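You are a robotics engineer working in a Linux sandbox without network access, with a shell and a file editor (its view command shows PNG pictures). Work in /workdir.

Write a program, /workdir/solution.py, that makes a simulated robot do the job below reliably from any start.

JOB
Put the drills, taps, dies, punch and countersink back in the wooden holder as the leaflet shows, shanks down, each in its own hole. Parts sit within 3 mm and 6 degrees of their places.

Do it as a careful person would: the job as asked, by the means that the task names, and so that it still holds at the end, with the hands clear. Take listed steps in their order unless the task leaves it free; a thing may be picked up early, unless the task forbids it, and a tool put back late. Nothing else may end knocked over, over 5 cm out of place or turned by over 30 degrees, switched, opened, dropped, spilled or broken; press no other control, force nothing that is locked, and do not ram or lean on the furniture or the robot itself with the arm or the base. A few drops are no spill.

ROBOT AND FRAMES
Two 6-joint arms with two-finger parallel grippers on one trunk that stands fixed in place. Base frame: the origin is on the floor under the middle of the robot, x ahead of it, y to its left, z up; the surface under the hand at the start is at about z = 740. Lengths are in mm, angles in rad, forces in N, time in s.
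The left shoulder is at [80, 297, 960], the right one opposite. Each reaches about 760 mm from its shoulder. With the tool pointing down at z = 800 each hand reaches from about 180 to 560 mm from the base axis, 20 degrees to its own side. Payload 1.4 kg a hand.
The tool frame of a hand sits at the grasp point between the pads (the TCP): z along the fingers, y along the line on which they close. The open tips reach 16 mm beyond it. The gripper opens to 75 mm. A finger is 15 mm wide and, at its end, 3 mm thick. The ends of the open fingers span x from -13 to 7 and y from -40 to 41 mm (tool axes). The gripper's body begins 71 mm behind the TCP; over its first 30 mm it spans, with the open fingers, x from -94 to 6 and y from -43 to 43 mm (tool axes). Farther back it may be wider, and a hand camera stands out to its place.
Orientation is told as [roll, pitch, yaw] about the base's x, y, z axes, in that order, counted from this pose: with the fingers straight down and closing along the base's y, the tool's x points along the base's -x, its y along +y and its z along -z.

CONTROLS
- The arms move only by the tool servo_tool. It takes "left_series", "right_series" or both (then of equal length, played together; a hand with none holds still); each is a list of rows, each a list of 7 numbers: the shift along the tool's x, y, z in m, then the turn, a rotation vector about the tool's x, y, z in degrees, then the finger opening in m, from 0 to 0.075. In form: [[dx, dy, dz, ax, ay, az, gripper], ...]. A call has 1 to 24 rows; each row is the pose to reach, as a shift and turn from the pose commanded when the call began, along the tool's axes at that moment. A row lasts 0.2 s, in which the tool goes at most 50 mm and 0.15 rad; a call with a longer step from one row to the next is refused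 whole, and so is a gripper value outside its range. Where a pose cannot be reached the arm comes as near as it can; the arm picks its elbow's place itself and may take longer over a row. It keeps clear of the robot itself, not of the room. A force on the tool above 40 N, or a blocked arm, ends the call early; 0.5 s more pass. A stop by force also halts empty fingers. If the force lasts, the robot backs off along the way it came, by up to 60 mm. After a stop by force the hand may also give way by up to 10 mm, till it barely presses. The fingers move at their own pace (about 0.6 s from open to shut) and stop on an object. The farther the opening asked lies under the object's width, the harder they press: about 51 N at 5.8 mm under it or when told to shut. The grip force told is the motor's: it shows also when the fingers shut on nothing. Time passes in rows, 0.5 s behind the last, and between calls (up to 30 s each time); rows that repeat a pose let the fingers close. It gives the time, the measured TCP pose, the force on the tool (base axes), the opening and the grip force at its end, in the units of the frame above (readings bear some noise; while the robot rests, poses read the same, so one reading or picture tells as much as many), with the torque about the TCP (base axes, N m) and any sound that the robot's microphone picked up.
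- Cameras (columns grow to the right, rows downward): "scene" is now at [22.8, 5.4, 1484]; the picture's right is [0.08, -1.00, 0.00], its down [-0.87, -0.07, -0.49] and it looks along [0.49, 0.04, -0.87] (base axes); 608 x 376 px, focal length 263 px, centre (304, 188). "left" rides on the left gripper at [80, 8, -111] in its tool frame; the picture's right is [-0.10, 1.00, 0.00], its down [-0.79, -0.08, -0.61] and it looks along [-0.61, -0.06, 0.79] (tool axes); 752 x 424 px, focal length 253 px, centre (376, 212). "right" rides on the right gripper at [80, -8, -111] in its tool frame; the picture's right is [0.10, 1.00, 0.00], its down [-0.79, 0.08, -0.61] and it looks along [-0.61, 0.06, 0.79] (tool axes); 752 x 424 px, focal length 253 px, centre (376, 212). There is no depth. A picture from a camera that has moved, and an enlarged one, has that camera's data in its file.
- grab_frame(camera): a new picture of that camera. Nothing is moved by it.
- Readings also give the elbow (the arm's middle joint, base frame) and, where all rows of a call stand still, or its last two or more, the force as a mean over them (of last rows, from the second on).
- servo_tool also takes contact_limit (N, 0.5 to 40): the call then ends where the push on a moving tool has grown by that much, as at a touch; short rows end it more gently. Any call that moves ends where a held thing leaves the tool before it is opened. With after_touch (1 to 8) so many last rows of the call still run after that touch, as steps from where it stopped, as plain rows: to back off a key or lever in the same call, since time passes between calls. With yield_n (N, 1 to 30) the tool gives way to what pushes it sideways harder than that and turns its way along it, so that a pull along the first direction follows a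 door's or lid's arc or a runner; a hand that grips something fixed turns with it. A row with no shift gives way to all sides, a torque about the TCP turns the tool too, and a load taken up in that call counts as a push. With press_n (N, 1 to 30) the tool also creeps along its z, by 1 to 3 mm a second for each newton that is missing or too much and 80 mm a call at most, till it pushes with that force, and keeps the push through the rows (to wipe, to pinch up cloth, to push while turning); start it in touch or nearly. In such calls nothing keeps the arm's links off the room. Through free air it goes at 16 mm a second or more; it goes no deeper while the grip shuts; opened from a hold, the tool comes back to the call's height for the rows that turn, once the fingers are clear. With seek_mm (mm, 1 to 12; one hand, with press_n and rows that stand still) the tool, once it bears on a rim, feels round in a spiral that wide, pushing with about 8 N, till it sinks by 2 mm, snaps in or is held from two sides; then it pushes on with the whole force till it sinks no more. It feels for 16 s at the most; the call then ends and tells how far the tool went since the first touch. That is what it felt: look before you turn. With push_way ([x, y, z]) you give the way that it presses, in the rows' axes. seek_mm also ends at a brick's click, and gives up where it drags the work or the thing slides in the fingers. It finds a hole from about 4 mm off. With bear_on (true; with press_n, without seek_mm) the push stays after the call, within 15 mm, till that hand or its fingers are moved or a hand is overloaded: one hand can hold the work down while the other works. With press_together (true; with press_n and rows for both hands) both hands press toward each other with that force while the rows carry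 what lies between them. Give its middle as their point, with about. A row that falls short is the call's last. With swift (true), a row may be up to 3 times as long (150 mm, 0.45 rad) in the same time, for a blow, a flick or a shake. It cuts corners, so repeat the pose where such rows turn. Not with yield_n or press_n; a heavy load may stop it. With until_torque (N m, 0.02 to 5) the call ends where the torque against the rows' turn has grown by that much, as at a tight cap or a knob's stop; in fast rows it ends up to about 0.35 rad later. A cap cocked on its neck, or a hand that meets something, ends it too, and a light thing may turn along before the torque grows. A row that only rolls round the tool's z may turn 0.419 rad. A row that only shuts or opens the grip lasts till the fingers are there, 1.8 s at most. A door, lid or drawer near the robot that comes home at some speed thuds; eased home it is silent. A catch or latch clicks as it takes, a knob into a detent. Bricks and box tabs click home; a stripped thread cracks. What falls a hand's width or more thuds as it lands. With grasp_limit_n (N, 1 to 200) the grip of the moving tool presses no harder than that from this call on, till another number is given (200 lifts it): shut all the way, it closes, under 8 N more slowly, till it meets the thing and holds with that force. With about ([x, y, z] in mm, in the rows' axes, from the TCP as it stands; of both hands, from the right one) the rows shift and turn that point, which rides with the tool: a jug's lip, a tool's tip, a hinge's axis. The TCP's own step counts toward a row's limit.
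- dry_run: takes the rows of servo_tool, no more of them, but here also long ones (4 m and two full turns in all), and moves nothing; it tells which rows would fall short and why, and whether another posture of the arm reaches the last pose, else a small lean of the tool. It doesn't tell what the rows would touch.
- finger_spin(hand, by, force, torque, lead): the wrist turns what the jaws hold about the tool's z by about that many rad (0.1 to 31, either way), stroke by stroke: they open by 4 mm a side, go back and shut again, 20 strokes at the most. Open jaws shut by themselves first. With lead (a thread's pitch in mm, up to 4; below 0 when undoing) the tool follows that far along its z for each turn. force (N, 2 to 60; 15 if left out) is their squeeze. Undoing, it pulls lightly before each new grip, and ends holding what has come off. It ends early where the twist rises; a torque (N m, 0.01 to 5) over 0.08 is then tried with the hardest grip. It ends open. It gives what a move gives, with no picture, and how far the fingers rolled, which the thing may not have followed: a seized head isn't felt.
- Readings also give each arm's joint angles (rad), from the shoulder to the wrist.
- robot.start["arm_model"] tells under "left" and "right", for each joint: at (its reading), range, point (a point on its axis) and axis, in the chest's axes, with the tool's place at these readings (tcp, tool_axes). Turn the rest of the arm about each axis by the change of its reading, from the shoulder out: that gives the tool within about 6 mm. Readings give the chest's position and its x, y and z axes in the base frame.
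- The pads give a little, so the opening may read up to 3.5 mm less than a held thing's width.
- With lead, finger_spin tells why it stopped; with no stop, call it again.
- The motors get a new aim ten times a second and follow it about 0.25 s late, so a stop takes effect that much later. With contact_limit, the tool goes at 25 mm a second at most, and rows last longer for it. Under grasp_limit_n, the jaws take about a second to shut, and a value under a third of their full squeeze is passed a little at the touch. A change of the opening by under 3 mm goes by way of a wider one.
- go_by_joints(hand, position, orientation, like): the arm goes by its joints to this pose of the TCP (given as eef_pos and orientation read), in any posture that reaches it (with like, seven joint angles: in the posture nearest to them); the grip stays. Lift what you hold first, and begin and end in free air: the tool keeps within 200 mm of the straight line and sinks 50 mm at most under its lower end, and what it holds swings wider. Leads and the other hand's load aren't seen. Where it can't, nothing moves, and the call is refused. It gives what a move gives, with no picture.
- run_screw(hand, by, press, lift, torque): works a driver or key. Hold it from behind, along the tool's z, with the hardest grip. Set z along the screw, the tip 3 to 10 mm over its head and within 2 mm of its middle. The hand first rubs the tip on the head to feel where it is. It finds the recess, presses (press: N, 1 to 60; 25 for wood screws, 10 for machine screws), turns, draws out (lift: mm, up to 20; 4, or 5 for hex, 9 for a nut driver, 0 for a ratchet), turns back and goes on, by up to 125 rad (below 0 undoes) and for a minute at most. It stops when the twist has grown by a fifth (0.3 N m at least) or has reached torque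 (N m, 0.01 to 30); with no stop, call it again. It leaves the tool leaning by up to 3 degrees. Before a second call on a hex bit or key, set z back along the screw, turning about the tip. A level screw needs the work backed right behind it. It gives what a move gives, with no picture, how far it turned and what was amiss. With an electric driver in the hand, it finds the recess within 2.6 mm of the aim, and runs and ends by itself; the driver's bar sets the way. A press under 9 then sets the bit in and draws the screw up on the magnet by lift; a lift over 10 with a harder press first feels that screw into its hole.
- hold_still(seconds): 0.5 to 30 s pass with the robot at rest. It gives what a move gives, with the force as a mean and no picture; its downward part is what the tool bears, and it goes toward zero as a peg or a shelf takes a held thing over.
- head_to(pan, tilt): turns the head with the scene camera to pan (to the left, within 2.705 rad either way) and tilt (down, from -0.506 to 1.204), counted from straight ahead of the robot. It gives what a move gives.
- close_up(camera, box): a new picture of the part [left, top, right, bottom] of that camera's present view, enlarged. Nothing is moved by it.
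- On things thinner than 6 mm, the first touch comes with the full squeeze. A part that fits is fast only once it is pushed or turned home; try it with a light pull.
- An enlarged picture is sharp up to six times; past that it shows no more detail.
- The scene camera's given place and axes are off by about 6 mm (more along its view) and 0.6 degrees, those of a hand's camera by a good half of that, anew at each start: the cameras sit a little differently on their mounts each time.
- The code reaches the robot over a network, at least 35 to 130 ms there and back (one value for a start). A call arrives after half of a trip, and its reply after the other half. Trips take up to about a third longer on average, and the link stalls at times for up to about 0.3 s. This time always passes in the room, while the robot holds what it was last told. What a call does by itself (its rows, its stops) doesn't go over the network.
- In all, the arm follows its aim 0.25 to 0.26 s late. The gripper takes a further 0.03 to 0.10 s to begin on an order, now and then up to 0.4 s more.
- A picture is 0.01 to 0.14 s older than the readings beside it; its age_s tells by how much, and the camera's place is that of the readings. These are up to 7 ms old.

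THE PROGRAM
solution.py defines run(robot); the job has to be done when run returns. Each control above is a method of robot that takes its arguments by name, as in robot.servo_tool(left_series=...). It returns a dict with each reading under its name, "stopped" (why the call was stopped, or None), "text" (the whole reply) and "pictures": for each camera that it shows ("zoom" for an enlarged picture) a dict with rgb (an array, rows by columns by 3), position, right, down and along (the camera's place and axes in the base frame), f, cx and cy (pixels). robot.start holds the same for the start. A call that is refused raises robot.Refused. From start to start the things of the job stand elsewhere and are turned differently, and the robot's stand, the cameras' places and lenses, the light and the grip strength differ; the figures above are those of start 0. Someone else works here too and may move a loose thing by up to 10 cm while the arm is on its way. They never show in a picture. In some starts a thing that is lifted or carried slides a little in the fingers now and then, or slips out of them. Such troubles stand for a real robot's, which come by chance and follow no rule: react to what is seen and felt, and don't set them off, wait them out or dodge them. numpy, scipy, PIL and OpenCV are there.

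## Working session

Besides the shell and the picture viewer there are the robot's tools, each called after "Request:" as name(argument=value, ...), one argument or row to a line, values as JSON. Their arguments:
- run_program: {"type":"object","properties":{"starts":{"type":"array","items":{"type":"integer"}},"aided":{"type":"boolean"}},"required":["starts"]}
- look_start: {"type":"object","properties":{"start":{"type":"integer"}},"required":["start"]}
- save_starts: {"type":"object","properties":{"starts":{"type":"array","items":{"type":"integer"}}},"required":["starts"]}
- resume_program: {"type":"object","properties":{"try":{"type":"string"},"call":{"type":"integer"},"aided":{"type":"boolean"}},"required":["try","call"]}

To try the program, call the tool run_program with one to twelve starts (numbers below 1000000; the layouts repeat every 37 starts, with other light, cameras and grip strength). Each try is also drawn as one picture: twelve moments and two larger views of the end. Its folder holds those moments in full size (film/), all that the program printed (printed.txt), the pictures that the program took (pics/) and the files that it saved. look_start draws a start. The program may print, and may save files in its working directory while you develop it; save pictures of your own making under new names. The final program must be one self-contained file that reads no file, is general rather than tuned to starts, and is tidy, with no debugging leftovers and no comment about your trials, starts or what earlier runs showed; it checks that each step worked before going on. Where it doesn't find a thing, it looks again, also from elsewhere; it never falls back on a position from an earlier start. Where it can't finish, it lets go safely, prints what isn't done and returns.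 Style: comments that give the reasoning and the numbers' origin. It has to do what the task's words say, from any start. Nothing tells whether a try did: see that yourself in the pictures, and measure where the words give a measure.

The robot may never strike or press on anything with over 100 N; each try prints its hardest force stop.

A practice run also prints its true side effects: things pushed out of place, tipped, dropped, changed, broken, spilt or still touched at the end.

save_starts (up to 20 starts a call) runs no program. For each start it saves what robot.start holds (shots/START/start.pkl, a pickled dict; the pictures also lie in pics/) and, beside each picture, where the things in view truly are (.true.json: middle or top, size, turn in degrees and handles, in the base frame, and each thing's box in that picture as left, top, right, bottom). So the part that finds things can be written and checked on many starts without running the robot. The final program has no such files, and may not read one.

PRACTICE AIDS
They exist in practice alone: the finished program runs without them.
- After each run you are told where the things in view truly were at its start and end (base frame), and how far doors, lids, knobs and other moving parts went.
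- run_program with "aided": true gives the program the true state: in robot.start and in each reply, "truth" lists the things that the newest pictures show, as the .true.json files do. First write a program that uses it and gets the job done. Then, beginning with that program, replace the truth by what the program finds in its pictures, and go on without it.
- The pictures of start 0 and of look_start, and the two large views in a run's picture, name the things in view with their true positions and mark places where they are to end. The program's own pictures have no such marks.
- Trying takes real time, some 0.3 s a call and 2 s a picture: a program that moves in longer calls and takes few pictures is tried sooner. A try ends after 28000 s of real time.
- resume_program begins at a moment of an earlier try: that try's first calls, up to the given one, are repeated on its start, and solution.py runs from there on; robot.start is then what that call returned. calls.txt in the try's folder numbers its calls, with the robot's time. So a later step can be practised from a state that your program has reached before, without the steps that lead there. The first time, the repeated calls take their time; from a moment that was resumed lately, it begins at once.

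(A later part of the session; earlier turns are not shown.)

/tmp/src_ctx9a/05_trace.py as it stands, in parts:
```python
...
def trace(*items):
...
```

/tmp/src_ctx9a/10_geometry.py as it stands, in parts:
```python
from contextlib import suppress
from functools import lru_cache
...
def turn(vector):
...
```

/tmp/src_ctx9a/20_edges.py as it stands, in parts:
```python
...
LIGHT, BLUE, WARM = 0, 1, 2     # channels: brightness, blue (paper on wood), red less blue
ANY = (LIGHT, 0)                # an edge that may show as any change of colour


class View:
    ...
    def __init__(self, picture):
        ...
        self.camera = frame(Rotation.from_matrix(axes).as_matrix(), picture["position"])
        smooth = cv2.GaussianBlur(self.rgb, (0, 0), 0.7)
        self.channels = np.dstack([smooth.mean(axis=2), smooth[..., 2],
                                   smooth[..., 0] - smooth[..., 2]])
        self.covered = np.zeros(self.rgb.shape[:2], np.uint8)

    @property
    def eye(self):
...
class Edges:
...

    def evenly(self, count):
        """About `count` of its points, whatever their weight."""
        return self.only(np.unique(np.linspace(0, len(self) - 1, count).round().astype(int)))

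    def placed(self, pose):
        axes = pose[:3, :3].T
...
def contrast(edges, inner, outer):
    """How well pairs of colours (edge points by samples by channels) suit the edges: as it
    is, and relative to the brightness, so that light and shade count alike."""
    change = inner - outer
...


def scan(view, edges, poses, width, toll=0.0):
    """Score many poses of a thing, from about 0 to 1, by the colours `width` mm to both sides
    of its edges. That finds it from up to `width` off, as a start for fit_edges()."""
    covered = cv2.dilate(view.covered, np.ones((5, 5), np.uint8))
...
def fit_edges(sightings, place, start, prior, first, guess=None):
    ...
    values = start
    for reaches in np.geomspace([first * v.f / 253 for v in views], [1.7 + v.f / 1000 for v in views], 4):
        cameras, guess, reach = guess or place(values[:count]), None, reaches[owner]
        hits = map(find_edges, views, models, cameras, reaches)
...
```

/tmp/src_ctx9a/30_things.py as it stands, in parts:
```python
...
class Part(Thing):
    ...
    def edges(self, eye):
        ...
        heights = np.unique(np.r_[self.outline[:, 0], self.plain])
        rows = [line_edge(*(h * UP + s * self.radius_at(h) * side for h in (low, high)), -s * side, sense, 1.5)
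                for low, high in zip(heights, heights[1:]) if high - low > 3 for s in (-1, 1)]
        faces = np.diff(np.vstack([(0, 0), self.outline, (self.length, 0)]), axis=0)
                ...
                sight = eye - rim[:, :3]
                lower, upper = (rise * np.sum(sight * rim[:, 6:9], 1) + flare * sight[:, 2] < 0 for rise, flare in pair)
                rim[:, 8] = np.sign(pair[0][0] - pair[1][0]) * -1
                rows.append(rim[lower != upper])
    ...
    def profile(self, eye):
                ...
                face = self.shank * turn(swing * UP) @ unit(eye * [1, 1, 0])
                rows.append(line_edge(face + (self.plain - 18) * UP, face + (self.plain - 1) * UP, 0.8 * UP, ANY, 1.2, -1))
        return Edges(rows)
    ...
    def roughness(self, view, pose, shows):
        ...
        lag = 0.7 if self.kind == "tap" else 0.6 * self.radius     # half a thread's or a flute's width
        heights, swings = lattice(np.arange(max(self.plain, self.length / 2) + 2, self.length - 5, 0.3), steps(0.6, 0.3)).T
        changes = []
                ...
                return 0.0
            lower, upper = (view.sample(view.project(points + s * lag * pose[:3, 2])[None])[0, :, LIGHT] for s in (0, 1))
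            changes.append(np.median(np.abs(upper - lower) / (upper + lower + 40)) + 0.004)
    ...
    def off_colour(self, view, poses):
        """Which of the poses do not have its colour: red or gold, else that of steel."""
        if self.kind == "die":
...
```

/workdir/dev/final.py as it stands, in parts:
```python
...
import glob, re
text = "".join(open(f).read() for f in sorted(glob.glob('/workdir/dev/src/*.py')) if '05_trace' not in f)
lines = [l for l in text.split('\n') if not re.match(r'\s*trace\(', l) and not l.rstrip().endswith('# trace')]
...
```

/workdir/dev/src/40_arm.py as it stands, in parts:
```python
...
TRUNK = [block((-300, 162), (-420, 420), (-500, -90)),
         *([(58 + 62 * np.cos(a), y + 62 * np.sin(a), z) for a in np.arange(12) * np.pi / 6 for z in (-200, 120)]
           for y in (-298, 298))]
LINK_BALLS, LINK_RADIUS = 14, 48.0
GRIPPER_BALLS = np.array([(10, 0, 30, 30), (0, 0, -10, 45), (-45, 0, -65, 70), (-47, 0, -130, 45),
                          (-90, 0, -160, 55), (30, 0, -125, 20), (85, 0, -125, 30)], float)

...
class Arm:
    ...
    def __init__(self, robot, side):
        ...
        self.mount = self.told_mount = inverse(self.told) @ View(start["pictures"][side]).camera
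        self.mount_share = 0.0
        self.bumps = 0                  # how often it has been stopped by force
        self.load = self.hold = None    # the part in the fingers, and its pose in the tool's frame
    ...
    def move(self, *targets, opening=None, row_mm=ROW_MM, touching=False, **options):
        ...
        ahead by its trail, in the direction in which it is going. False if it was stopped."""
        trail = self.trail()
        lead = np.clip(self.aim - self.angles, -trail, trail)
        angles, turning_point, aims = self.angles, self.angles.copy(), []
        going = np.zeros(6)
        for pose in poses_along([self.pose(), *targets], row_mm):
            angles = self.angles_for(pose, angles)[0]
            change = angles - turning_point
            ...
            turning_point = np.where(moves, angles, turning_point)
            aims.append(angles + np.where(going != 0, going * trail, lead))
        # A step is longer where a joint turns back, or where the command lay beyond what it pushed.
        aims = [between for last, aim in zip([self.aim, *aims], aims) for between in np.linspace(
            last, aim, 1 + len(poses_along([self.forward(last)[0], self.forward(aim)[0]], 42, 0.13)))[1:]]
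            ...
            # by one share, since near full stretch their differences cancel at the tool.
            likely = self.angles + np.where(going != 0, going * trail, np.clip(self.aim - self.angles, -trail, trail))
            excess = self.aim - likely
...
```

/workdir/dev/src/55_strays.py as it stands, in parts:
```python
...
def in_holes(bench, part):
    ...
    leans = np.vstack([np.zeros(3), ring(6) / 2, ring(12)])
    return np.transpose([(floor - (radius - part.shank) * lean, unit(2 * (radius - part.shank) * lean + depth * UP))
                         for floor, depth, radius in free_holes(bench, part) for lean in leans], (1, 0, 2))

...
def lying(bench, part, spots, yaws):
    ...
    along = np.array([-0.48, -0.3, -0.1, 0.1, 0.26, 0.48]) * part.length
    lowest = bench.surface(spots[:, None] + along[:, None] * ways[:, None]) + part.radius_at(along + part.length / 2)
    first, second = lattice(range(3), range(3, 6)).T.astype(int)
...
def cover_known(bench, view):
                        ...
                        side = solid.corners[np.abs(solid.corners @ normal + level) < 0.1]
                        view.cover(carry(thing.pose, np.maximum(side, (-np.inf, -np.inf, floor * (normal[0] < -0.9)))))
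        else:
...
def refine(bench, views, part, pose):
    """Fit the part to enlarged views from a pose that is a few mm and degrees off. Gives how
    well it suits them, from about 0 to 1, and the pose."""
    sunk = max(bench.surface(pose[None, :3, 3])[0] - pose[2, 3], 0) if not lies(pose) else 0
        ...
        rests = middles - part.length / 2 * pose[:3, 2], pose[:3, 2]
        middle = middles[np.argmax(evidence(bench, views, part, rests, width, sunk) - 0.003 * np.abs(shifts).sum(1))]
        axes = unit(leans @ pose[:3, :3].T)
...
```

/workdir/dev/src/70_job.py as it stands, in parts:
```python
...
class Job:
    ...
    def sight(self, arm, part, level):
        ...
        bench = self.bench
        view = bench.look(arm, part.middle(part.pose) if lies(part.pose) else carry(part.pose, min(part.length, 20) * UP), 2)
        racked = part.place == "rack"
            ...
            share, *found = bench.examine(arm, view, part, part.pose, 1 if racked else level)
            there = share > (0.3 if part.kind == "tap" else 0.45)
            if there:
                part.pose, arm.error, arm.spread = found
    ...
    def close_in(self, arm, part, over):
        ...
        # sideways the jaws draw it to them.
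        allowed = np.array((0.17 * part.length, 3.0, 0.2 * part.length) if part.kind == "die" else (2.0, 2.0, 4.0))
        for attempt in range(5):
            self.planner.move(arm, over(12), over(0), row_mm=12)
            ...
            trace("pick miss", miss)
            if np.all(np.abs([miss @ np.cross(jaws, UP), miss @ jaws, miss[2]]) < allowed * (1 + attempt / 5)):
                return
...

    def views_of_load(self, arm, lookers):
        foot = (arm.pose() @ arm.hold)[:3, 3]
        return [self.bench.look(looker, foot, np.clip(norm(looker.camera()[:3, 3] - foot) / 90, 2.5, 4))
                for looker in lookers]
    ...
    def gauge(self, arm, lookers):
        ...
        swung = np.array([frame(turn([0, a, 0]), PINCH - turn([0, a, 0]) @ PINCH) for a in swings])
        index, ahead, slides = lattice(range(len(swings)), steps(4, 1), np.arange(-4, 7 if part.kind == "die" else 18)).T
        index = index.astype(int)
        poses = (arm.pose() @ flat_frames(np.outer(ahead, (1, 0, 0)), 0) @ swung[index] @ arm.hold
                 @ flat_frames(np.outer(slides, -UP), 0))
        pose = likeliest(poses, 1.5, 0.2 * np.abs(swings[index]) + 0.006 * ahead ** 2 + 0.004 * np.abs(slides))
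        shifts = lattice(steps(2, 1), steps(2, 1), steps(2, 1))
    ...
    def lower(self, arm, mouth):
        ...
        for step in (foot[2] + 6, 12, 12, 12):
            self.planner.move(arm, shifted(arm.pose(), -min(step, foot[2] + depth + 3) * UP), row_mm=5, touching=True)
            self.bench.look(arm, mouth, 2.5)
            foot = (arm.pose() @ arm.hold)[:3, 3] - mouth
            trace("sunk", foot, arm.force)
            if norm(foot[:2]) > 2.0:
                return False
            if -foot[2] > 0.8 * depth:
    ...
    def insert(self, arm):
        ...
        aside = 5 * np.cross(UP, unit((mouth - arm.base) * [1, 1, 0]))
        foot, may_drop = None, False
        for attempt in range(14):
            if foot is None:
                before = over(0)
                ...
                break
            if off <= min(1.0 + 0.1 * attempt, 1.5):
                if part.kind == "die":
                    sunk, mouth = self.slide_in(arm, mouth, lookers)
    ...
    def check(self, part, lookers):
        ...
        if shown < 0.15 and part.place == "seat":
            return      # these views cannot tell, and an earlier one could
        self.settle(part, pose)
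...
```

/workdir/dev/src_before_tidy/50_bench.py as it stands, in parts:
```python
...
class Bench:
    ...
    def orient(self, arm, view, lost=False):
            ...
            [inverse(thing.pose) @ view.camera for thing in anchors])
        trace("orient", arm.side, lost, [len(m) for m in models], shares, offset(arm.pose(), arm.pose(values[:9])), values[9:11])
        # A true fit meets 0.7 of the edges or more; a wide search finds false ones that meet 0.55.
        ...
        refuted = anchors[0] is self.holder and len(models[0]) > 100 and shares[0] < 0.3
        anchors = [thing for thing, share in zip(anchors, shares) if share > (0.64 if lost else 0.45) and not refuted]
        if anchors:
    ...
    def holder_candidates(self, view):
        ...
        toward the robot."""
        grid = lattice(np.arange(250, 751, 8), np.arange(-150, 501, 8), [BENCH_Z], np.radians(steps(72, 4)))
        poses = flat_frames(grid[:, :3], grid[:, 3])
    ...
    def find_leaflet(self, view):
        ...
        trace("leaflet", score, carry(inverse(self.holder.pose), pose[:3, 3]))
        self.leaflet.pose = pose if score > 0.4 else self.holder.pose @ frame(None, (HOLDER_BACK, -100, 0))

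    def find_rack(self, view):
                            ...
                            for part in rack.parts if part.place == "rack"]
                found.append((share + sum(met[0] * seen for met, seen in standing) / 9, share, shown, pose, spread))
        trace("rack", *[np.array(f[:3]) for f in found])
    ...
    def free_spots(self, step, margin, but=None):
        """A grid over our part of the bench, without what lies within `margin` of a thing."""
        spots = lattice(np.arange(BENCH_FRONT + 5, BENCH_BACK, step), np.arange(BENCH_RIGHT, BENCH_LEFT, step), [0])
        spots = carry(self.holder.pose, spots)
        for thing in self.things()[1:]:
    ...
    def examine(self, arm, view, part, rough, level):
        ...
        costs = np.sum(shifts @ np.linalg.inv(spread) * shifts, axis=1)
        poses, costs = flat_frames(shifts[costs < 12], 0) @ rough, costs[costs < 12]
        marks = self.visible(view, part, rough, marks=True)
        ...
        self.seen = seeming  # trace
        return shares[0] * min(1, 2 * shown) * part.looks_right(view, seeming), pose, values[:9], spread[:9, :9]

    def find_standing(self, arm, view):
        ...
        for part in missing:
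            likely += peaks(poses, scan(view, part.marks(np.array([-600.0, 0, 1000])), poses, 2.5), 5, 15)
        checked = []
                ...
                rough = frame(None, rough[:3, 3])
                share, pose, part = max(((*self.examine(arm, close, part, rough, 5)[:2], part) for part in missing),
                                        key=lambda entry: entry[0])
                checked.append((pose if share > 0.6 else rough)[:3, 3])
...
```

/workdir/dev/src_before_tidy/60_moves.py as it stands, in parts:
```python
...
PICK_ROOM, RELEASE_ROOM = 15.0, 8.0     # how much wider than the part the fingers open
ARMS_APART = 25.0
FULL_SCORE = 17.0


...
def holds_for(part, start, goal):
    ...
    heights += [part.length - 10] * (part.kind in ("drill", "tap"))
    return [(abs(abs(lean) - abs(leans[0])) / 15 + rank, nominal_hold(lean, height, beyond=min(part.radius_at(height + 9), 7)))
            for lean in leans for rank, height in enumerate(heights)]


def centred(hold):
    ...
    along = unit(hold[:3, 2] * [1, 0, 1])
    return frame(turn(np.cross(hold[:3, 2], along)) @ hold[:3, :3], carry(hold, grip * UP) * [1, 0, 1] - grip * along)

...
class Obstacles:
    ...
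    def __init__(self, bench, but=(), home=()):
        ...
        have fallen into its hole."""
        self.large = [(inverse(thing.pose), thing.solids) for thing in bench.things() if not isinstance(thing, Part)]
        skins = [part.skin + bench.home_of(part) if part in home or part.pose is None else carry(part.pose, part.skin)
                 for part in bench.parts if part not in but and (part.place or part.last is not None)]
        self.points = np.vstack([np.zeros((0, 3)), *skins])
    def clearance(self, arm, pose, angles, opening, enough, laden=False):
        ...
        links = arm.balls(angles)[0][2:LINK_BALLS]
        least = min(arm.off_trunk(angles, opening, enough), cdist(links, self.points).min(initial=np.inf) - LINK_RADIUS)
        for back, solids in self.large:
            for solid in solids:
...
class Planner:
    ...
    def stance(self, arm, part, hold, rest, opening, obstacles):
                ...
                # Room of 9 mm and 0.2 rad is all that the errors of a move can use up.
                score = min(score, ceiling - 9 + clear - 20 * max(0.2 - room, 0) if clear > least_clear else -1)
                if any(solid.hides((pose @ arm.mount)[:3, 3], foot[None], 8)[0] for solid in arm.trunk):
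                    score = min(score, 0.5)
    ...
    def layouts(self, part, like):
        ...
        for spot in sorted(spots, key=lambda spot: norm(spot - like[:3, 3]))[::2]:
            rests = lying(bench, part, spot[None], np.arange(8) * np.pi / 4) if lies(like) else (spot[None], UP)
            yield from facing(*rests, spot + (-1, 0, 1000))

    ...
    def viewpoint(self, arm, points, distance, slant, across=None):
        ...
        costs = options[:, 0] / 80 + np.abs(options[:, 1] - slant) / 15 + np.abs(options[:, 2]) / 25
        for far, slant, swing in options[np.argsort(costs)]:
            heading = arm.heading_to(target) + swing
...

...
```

```bash
cd /workdir/dev; cat > /tmp/e2.py <<'EOF'
import sys; sys.path.insert(0,'/workdir/dev')
from sub import *
sub('10_geometry.py',
 ('from contextlib import suppress','''"""Put the drills, taps, dies, punch and countersink back in their wooden holder.

The holes have under a millimetre of play, while the arms' readings are off by millimetres and
degrees, so the job is done by sight. The shapes of the things are known, their places are not.
Their edges are matched to the pictures: that first finds them, and then, since the holder is
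screwed down, corrects an arm's error each time that its camera looks.

The parts go back in the leaflet's order: drills, punch, taps, countersink, dies. One hand takes
a part. Both hands' cameras measure how it sits in the fingers and line its foot up over its
hole, into which it is let down in short steps, and they check it once it has been let go. A
part that has been moved or has slipped out is searched for, and taken from where it is found.

Lengths are in mm, and angles in rad where degrees are not named.
"""

from contextlib import suppress'''))
sub('20_edges.py',
 ('''    def evenly(self, count):
        """About `count` of its points, whatever their weight."""
        return self.only(np.unique(np.linspace(0, len(self) - 1, count).round().astype(int)))

''',''),
 ('''change of colour
''','''change of colour
PLAIN_FOCUS = 253.0             # the focal length of a hand camera's whole picture, in pixels
'''),
 ('smooth = cv2.GaussianBlur(self.rgb, (0, 0), 0.7)\n','smooth = cv2.GaussianBlur(self.rgb, (0, 0), 0.7)     # takes off the grain, leaves the edges\n'),
 ('''        self.covered = np.zeros(self.rgb.shape[:2], np.uint8)
''','''        self.covered = np.zeros(self.rgb.shape[:2], np.uint8)
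        self.anchors = []       # the things by which the camera has been fitted
'''),
 ('''is, and relative to the brightness, so that light and shade count alike."""''',
  '''is, and relative to the brightness, so that light and shade count alike. The 20 levels added
    to that keep the grain of black from counting."""'''),
 ('''of its edges. That finds it from up to `width` off, as a start for fit_edges()."""''',
  '''of its edges. That finds it from up to `width` off, as a start for fit_edges(). Each point
    that shows pays the toll, so that it speaks against a pose unless it fits better than that."""'''),
 ('''    for reaches in np.geomspace([first * v.f / 253 for v in views], [1.7 + v.f / 1000 for v in views], 4):
''','''    # The search narrows in four rounds to the width of an edge's blur, which grows with the zoom.
    focus = np.array([view.f for view in views])
    for reaches in np.geomspace(first * focus / PLAIN_FOCUS, 1.7 + focus / 1000, 4):
'''))
sub('30_things.py',
 ('''        rows = [line_edge(*(h * UP + s * self.radius_at(h) * side for h in (low, high)), -s * side, sense, 1.5)
                for low, high in zip(heights, heights[1:]) if high - low > 3 for s in (-1, 1)]''',
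  '''        rows = [line_edge(*(h * UP + s * self.radius_at(h) * side for h in ends), -s * side, sense, 1.5)
                for ends in zip(heights, heights[1:]) if ends[1] - ends[0] > 3 for s in (-1, 1)]'''),
 ('''                lower, upper = (rise * np.sum(sight * rim[:, 6:9], 1) + flare * sight[:, 2] < 0 for rise, flare in pair)
                rim[:, 8] = np.sign(pair[0][0] - pair[1][0]) * -1''',
  '''                inward = np.sum(sight * rim[:, 6:9], 1)
                lower, upper = (rise * inward + flare * sight[:, 2] < 0 for rise, flare in pair)
                rim[:, 8] = np.sign(pair[1][0] - pair[0][0])'''),
 ('''                rows.append(line_edge(face + (self.plain - 18) * UP, face + (self.plain - 1) * UP, 0.8 * UP, ANY, 1.2, -1))''',
  '''                low, high = face + (self.plain - 18) * UP, face + (self.plain - 1) * UP
                rows.append(line_edge(low, high, 0.8 * UP, ANY, 1.2, weight=-1))'''),
 ('''        heights, swings = lattice(np.arange(max(self.plain, self.length / 2) + 2, self.length - 5, 0.3), steps(0.6, 0.3)).T''',
  '''        cutting = np.arange(max(self.plain, self.length / 2) + 2, self.length - 5, 0.3)
        heights, swings = lattice(cutting, steps(0.6, 0.3)).T'''),
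 ('''            lower, upper = (view.sample(view.project(points + s * lag * pose[:3, 2])[None])[0, :, LIGHT] for s in (0, 1))''',
  '''            lower, upper = view.sample(view.project(np.array([points, points + lag * pose[:3, 2]])))[..., LIGHT]'''),
 ('''        """Which of the poses do not have its colour: red or gold, else that of steel."""''',
  '''        """Which of the poses do not have its colour: red or gold, else that of steel. The bounds
        lie between the warmth of steel, even where it mirrors the wood, and that of the paint."""'''),
)
sub('40_arm.py',
 ('''         *([(58 + 62 * np.cos(a), y + 62 * np.sin(a), z) for a in np.arange(12) * np.pi / 6 for z in (-200, 120)]
           for y in (-298, 298))]
LINK_BALLS, LINK_RADIUS = 14, 48.0
''','''         *([(58 + 62 * np.cos(a), y + 62 * np.sin(a), z)
            for a in np.arange(12) * np.pi / 6 for z in (-200, 120)] for y in (-298, 298))]
# Balls that hold an arm, to keep the two apart: along its links, and (x, y, z, radius) of the gripper.
LINK_BALLS, LINK_RADIUS = 14, 48.0
'''),
 ('''        trail = self.trail()
        lead = np.clip(self.aim - self.angles, -trail, trail)
''','''        trail = self.trail()

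        def lead():
            return np.clip(self.aim - self.angles, -trail, trail)

'''),
 ('going * trail, lead))','going * trail, lead()))'),
 ('going * trail, np.clip(self.aim - self.angles, -trail, trail))','going * trail, lead())'),
 ('''        # A step is longer where a joint turns back, or where the command lay beyond what it pushed.
''','''        # A step is longer where a joint turns back, or where the command lay beyond what it pushed,
        # and is then split so as to stay under a row's 50 mm and 0.15 rad.
'''),
 ('''        self.mount_share = 0.0
''','''        self.mount_share = 0.0          # how much of the fingers' edges agreed with that mount
'''),
)
sub('50_bench.py',
 ('''        trace("orient"''','''        trace( "orient"'''.replace('( ','(')),
 ('''        anchors = [thing for thing, share in zip(anchors, shares) if share > (0.64 if lost else 0.45) and not refuted]''',
  '''        needed = 0.64 if lost else 0.45
        anchors = [thing for thing, share in zip(anchors, shares) if share > needed and not refuted]'''),
 ('''        grid = lattice(np.arange(250, 751, 8), np.arange(-150, 501, 8), [BENCH_Z], np.radians(steps(72, 4)))''',
  '''        yaws = np.radians(steps(72, 4))
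        grid = lattice(np.arange(250, 751, 8), np.arange(-150, 501, 8), [BENCH_Z], yaws)'''),
 ('''        self.leaflet.pose = pose if score > 0.4 else self.holder.pose @ frame(None, (HOLDER_BACK, -100, 0))''',
  '''        nearest = self.holder.pose @ frame(None, (HOLDER_BACK, -100, 0))
        self.leaflet.pose = pose if score > 0.4 else nearest'''),
 ('''                found.append((share + sum(met[0] * seen for met, seen in standing) / 9, share, shown, pose, spread))''',
  '''                filled = sum(met[0] * seen for met, seen in standing) / 9       # it holds nine parts
                found.append((share + filled, share, shown, pose, spread))'''),
 ('''        spots = lattice(np.arange(BENCH_FRONT + 5, BENCH_BACK, step), np.arange(BENCH_RIGHT, BENCH_LEFT, step), [0])
        spots = carry(self.holder.pose, spots)''',
  '''        ahead, across = np.arange(BENCH_FRONT + 5, BENCH_BACK, step), np.arange(BENCH_RIGHT, BENCH_LEFT, step)
        spots = carry(self.holder.pose, lattice(ahead, across, [0]))'''),
 ('''        poses, costs = flat_frames(shifts[costs < 12], 0) @ rough, costs[costs < 12]''',
  '''        within = costs < 12     # three and a half standard deviations
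        poses, costs = flat_frames(shifts[within], 0) @ rough, costs[within]'''),
 ('''        return shares[0] * min(1, 2 * shown) * part.looks_right(view, seeming), pose, values[:9], spread[:9, :9]''',
  '''        share = shares[0] * min(1, 2 * shown) * part.looks_right(view, seeming)
        return share, pose, values[:9], spread[:9, :9]'''),
 ('''            likely += peaks(poses, scan(view, part.marks(np.array([-600.0, 0, 1000])), poses, 2.5), 5, 15)''',
  '''            marks = part.marks(np.array([-600.0, 0, 1000]))     # as seen from 30 degrees off the vertical
            likely += peaks(poses, scan(view, marks, poses, 2.5), 5, 15)'''),
 ('''                share, pose, part = max(((*self.examine(arm, close, part, rough, 5)[:2], part) for part in missing),
                                        key=lambda entry: entry[0])''',
  '''                fits = [(*self.examine(arm, close, part, rough, 5)[:2], part) for part in missing]
                share, pose, part = max(fits, key=lambda entry: entry[0])'''),
)
sub('55_strays.py',
 ('''    return np.transpose([(floor - (radius - part.shank) * lean, unit(2 * (radius - part.shank) * lean + depth * UP))
                         for floor, depth, radius in free_holes(bench, part) for lean in leans], (1, 0, 2))''',
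  '''    holes = [(floor, depth, radius - part.shank) for floor, depth, radius in free_holes(bench, part)]
    return np.transpose([(floor - play * lean, unit(2 * play * lean + depth * UP))
                         for floor, depth, play in holes for lean in leans], (1, 0, 2))'''),
 ('''    lowest = bench.surface(spots[:, None] + along[:, None] * ways[:, None]) + part.radius_at(along + part.length / 2)''',
  '''    under = bench.surface(spots[:, None] + along[:, None] * ways[:, None])
    lowest = under + part.radius_at(along + part.length / 2)'''),
 ('''                        view.cover(carry(thing.pose, np.maximum(side, (-np.inf, -np.inf, floor * (normal[0] < -0.9)))))''',
  '''                        if normal[0] < -0.9:        # the upper tier's front stands on the lower tier
                            side[:, 2] = side[:, 2].clip(min=floor)
                        view.cover(carry(thing.pose, side))'''),
 ('''        middle = middles[np.argmax(evidence(bench, views, part, rests, width, sunk) - 0.003 * np.abs(shifts).sum(1))]''',
  '''        scores = evidence(bench, views, part, rests, width, sunk) - 0.003 * np.abs(shifts).sum(1)
        middle = middles[np.argmax(scores)]'''),
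 ('''    well it suits them, from about 0 to 1, and the pose."""''','''    well it suits them, on the scale of STRAY_SCORE, and the pose."""'''),
)
sub('60_moves.py',
 ('''ARMS_APART = 25.0
FULL_SCORE = 17.0
''','''ARMS_APART = 25.0                       # each arm may be a centimetre off its way
FULL_SCORE = 17.0                       # of a grip with room all round; a mm less room costs one point
'''),
 ('''    return [(abs(abs(lean) - abs(leans[0])) / 15 + rank, nominal_hold(lean, height, beyond=min(part.radius_at(height + 9), 7)))
            for lean in leans''','''    return [(abs(abs(lean) - abs(leans[0])) / 15 + rank,
             nominal_hold(lean, height, beyond=min(part.radius_at(height + 9), 7)))
            for lean in leans'''),
 ('''    return frame(turn(np.cross(hold[:3, 2], along)) @ hold[:3, :3], carry(hold, grip * UP) * [1, 0, 1] - grip * along)''',
  '''    foot = carry(hold, grip * UP) * [1, 0, 1] - grip * along
    return frame(turn(np.cross(hold[:3, 2], along)) @ hold[:3, :3], foot)'''),
 ('''        self.large = [(inverse(thing.pose), thing.solids) for thing in bench.things() if not isinstance(thing, Part)]
        skins = [part.skin + bench.home_of(part) if part in home or part.pose is None else carry(part.pose, part.skin)
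                 for part in bench.parts if part not in but and (part.place or part.last is not None)]''',
  '''        large = [thing for thing in bench.things() if not isinstance(thing, Part)]
        self.large = [(inverse(thing.pose), thing.solids) for thing in large]
        skins = [part.skin + bench.home_of(part) if part in home or part.pose is None
                 else carry(part.pose, part.skin)
                 for part in bench.parts if part not in but and (part.place or part.last is not None)]'''),
 ('''        least = min(arm.off_trunk(angles, opening, enough), cdist(links, self.points).min(initial=np.inf) - LINK_RADIUS)''',
  '''        least = min(arm.off_trunk(angles, opening, enough),
                    cdist(links, self.points).min(initial=np.inf) - LINK_RADIUS)'''),
 ('''                score = min(score, ceiling - 9 + clear - 20 * max(0.2 - room, 0) if clear > least_clear else -1)
''','''                shortage = 9 - clear + 20 * max(0.2 - room, 0)
                score = min(score, ceiling - shortage if clear > least_clear else -1)
                # It is a last resort to work where the trunk hides the spot from the hand's camera.
'''),
 ('''            rests = lying(bench, part, spot[None], np.arange(8) * np.pi / 4) if lies(like) else (spot[None], UP)
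''','''            rests = spot[None], UP
            if lies(like):
                rests = lying(bench, part, spot[None], np.arange(8) * np.pi / 4)
'''),
 ('''        for far, slant, swing in options[np.argsort(costs)]:
            heading = arm.heading_to(target) + swing
            eye = target - far * hand_axes(heading, slant)[:, 2]
            axes = hand_axes(heading, slant - 20)       # the fingers begin 28 degrees off the tool's z''',
  '''        for far, lean, swing in options[np.argsort(costs)]:
            heading = arm.heading_to(target) + swing
            eye = target - far * hand_axes(heading, lean)[:, 2]
            axes = hand_axes(heading, lean - 20)        # the fingers begin 28 degrees off the tool's z'''),
 ('''        aside = across is None or abs(np.sin(bearing(sight) - np.radians(across))) > 0.6 and sight[2] > -0.8 * norm(sight)
        return (aside and''','''        aside = across is None or (abs(np.sin(bearing(sight) - np.radians(across))) > 0.6
                                   and sight[2] > -0.8 * norm(sight))
        # That is the stretch of the picture between its upper edge and the fingers.
        return (aside and'''),
 ('''        least = min(ARMS_APART / 2, self.apart(arm, arm.angles) - 8) if shy else -np.inf

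''','''        least = min(ARMS_APART / 2, self.apart(arm, arm.angles) - 8) if shy else -np.inf
        # Wide margins come first, then low ways, then those that bend toward or from the arm's base.
'''),
)
sub('70_job.py',
 ('''        view = bench.look(arm, part.middle(part.pose) if lies(part.pose) else carry(part.pose, min(part.length, 20) * UP), 2)''',
  '''        height = part.length / 2 if lies(part.pose) else min(part.length, 20)
        view = bench.look(arm, carry(part.pose, height * UP), 2)'''),
 ('''            there = share > (0.3 if part.kind == "tap" else 0.45)
''','''            there = share > (0.3 if part.kind == "tap" else 0.45)       # a bright shank shows poorly
'''),
 ('''        allowed = np.array((0.17 * part.length, 3.0, 0.2 * part.length) if part.kind == "die" else (2.0, 2.0, 4.0))
''','''        allowed = (0.17 * part.length, 3.0, 0.2 * part.length) if part.kind == "die" else (2.0, 2.0, 4.0)
'''),
 ('''            if np.all(np.abs([miss @ np.cross(jaws, UP), miss @ jaws, miss[2]]) < allowed * (1 + attempt / 5)):''',
  '''            misses = np.abs([miss @ np.cross(jaws, UP), miss @ jaws, miss[2]])
            if np.all(misses / allowed < 1 + attempt / 5):'''),
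 ('''    def views_of_load(self, arm, lookers):
''','''    def views_of_load(self, arm, lookers):
        """Enlarged views of the held part's foot, at three pixels a millimetre or more."""
'''),
 ('''        index, ahead, slides = lattice(range(len(swings)), steps(4, 1), np.arange(-4, 7 if part.kind == "die" else 18)).T
''','''        slides = np.arange(-4, 7 if part.kind == "die" else 18)     # till it would have left the pads
        index, ahead, slides = lattice(range(len(swings)), steps(4, 1), slides).T
'''),
 ('''        pose = likeliest(poses, 1.5, 0.2 * np.abs(swings[index]) + 0.006 * ahead ** 2 + 0.004 * np.abs(slides))''',
  '''        costs = 0.2 * np.abs(swings[index]) + 0.006 * ahead ** 2 + 0.004 * np.abs(slides)
        pose = likeliest(poses, 1.5, costs)'''),
 ('''            self.planner.move(arm, shifted(arm.pose(), -min(step, foot[2] + depth + 3) * UP), row_mm=5, touching=True)
''','''            down = -min(step, foot[2] + depth + 3) * UP
            self.planner.move(arm, shifted(arm.pose(), down), row_mm=5, touching=True)
'''),
 ('''            if norm(foot[:2]) > 2.0:
''','''            if norm(foot[:2]) > 2.0:        # more than play and chamfer allow: it has skidded off
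'''),
 ('''            if off <= min(1.0 + 0.1 * attempt, 1.5):
''','''            if off <= min(1.0 + 0.1 * attempt, 1.5):    # the chamfer and half of the play take it in
'''),
 ('''        foot, may_drop = None, False
''','''        foot, may_drop = None, False
        # Friction scatters the arm's rest by a millimetre or two, so it comes in anew till it fits.
'''),
 ('''            return      # these views cannot tell, and an earlier one could''','''            return      # these views cannot tell, so the check made on letting go stands'''),
)
EOF
python3 /tmp/e2.py; python3 final.py; python3 lint.py
```

```text
2363 lines 124610 bytes
long: [(712, 112), (1186, 111), (1844, 117)]
trailing: []
unused def run
unused local edges {'eye'}
unused local marks {'eye'}
words: [(1479, "PINCH = np.array([1.5, 0.0, 12.5])      # a part's axis runs through here, between the tips"), (1505, 'Its axis runs through `pinch`, unless the tips are to reach `beyond` it."""'), (1513, '"""The holds to be tried for taking the part from one pose to another, each with its cost."""'), (2090, '# seems free in truth lies on the chamfer, which tells by how much.')]
```

```bash
cd /workdir/dev; cat > /tmp/e3.py <<'EOF'
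import sys; sys.path.insert(0,'/workdir/dev')
from sub import *
sub('30_things.py',
 ('''            lower, upper = view.sample(view.project(np.array([points, points + lag * pose[:3, 2]])))[..., LIGHT]''',
  '''            pairs = np.array([points, points + lag * pose[:3, 2]])
            lower, upper = view.sample(view.project(pairs))[..., LIGHT]'''))
sub('50_bench.py',
 ('''        ahead, across = np.arange(BENCH_FRONT + 5, BENCH_BACK, step), np.arange(BENCH_RIGHT, BENCH_LEFT, step)
        spots = carry(self.holder.pose, lattice(ahead, across, [0]))''',
  '''        ahead = np.arange(BENCH_FRONT + 5, BENCH_BACK, step)
        spots = carry(self.holder.pose, lattice(ahead, np.arange(BENCH_RIGHT, BENCH_LEFT, step), [0]))'''))
sub('70_job.py',('at three pixels a millimetre or more.','at about three pixels a millimetre.'))
EOF
python3 /tmp/e3.py; python3 final.py; python3 lint.py | head -1; for n in $(python3 lint.py | head -1 | grep -oP '\(\K[0-9]+'); do sed -n "${n}p" ../solution.py; done
```

```text
2364 lines 124618 bytes
long: [(1187, 111), (1845, 117)]
        step, spread, shares = fit_edges(sightings, place, np.zeros(len(spread)), np.linalg.inv(spread), first)
                    oriented = [(arm, view) for arm, view in zip(bench.arms, views) if bench.orient(arm, view, True)]
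```

```bash
cd /workdir/dev; cat > /tmp/e4.py <<'EOF'
import sys; sys.path.insert(0,'/workdir/dev')
from sub import *
sub('50_bench.py',
 ('''        step, spread, shares = fit_edges(sightings, place, np.zeros(len(spread)), np.linalg.inv(spread), first)''',
  '''        prior = np.linalg.inv(spread)
        step, spread, shares = fit_edges(sightings, place, np.zeros(len(prior)), prior, first)'''))
sub('70_job.py',('''                    oriented = [(arm, view) for arm, view in zip(bench.arms, views) if bench.orient(arm, view, True)]''',
'''                    oriented = [(arm, view) for arm, view in zip(bench.arms, views)
                                if bench.orient(arm, view, lost=True)]'''))
EOF
python3 /tmp/e4.py; python3 final.py; python3 lint.py | head -1; cat drops.py; python3 -c "print([(s,s%37) for s in range(1000,1012)])"
```

```text
2366 lines 124676 bytes
long: []


# ---- dev: provoke drops ----
import random
DROP = dict(chance=0.55, left=None, rng=random.Random())
_play = Arm.play
def play(self, aims, opening=None, **o):
    part = self.load
    if part is not None and DROP.get('part') is not part:
        DROP['part'] = part
        DROP['left'] = DROP['rng'].choice([2, 2, 2, 3, 4, 4, 5]) if part.name not in DROP and DROP['rng'].random() < DROP['chance'] * (0.5 if part.kind == 'die' else 1) else None
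    if part is not None and DROP['left'] is not None and opening in (None, 0) and not o:
        DROP['left'] -= 1
        if DROP['left'] == 0:
            DROP['left'] = None; DROP[part.name] = 1
            k = DROP['rng'].randrange(len(aims))
            if k: _play(self, aims[:k], opening)
            _play(self, (aims[k:k + 2] + [aims[-1]])[:2], 2 * part.radius + 3.5)
            _play(self, [self.aim] * 2, 0)
            self.stopped = 'left the tool (provoked)'; trace('PROVOKED', part.name)
            return
    _play(self, aims, opening, **o)
Arm.play = play
[(1000, 1), (1001, 2), (1002, 3), (1003, 4), (1004, 5), (1005, 6), (1006, 7), (1007, 8), (1008, 9), (1009, 10), (1010, 11), (1011, 12)]
```

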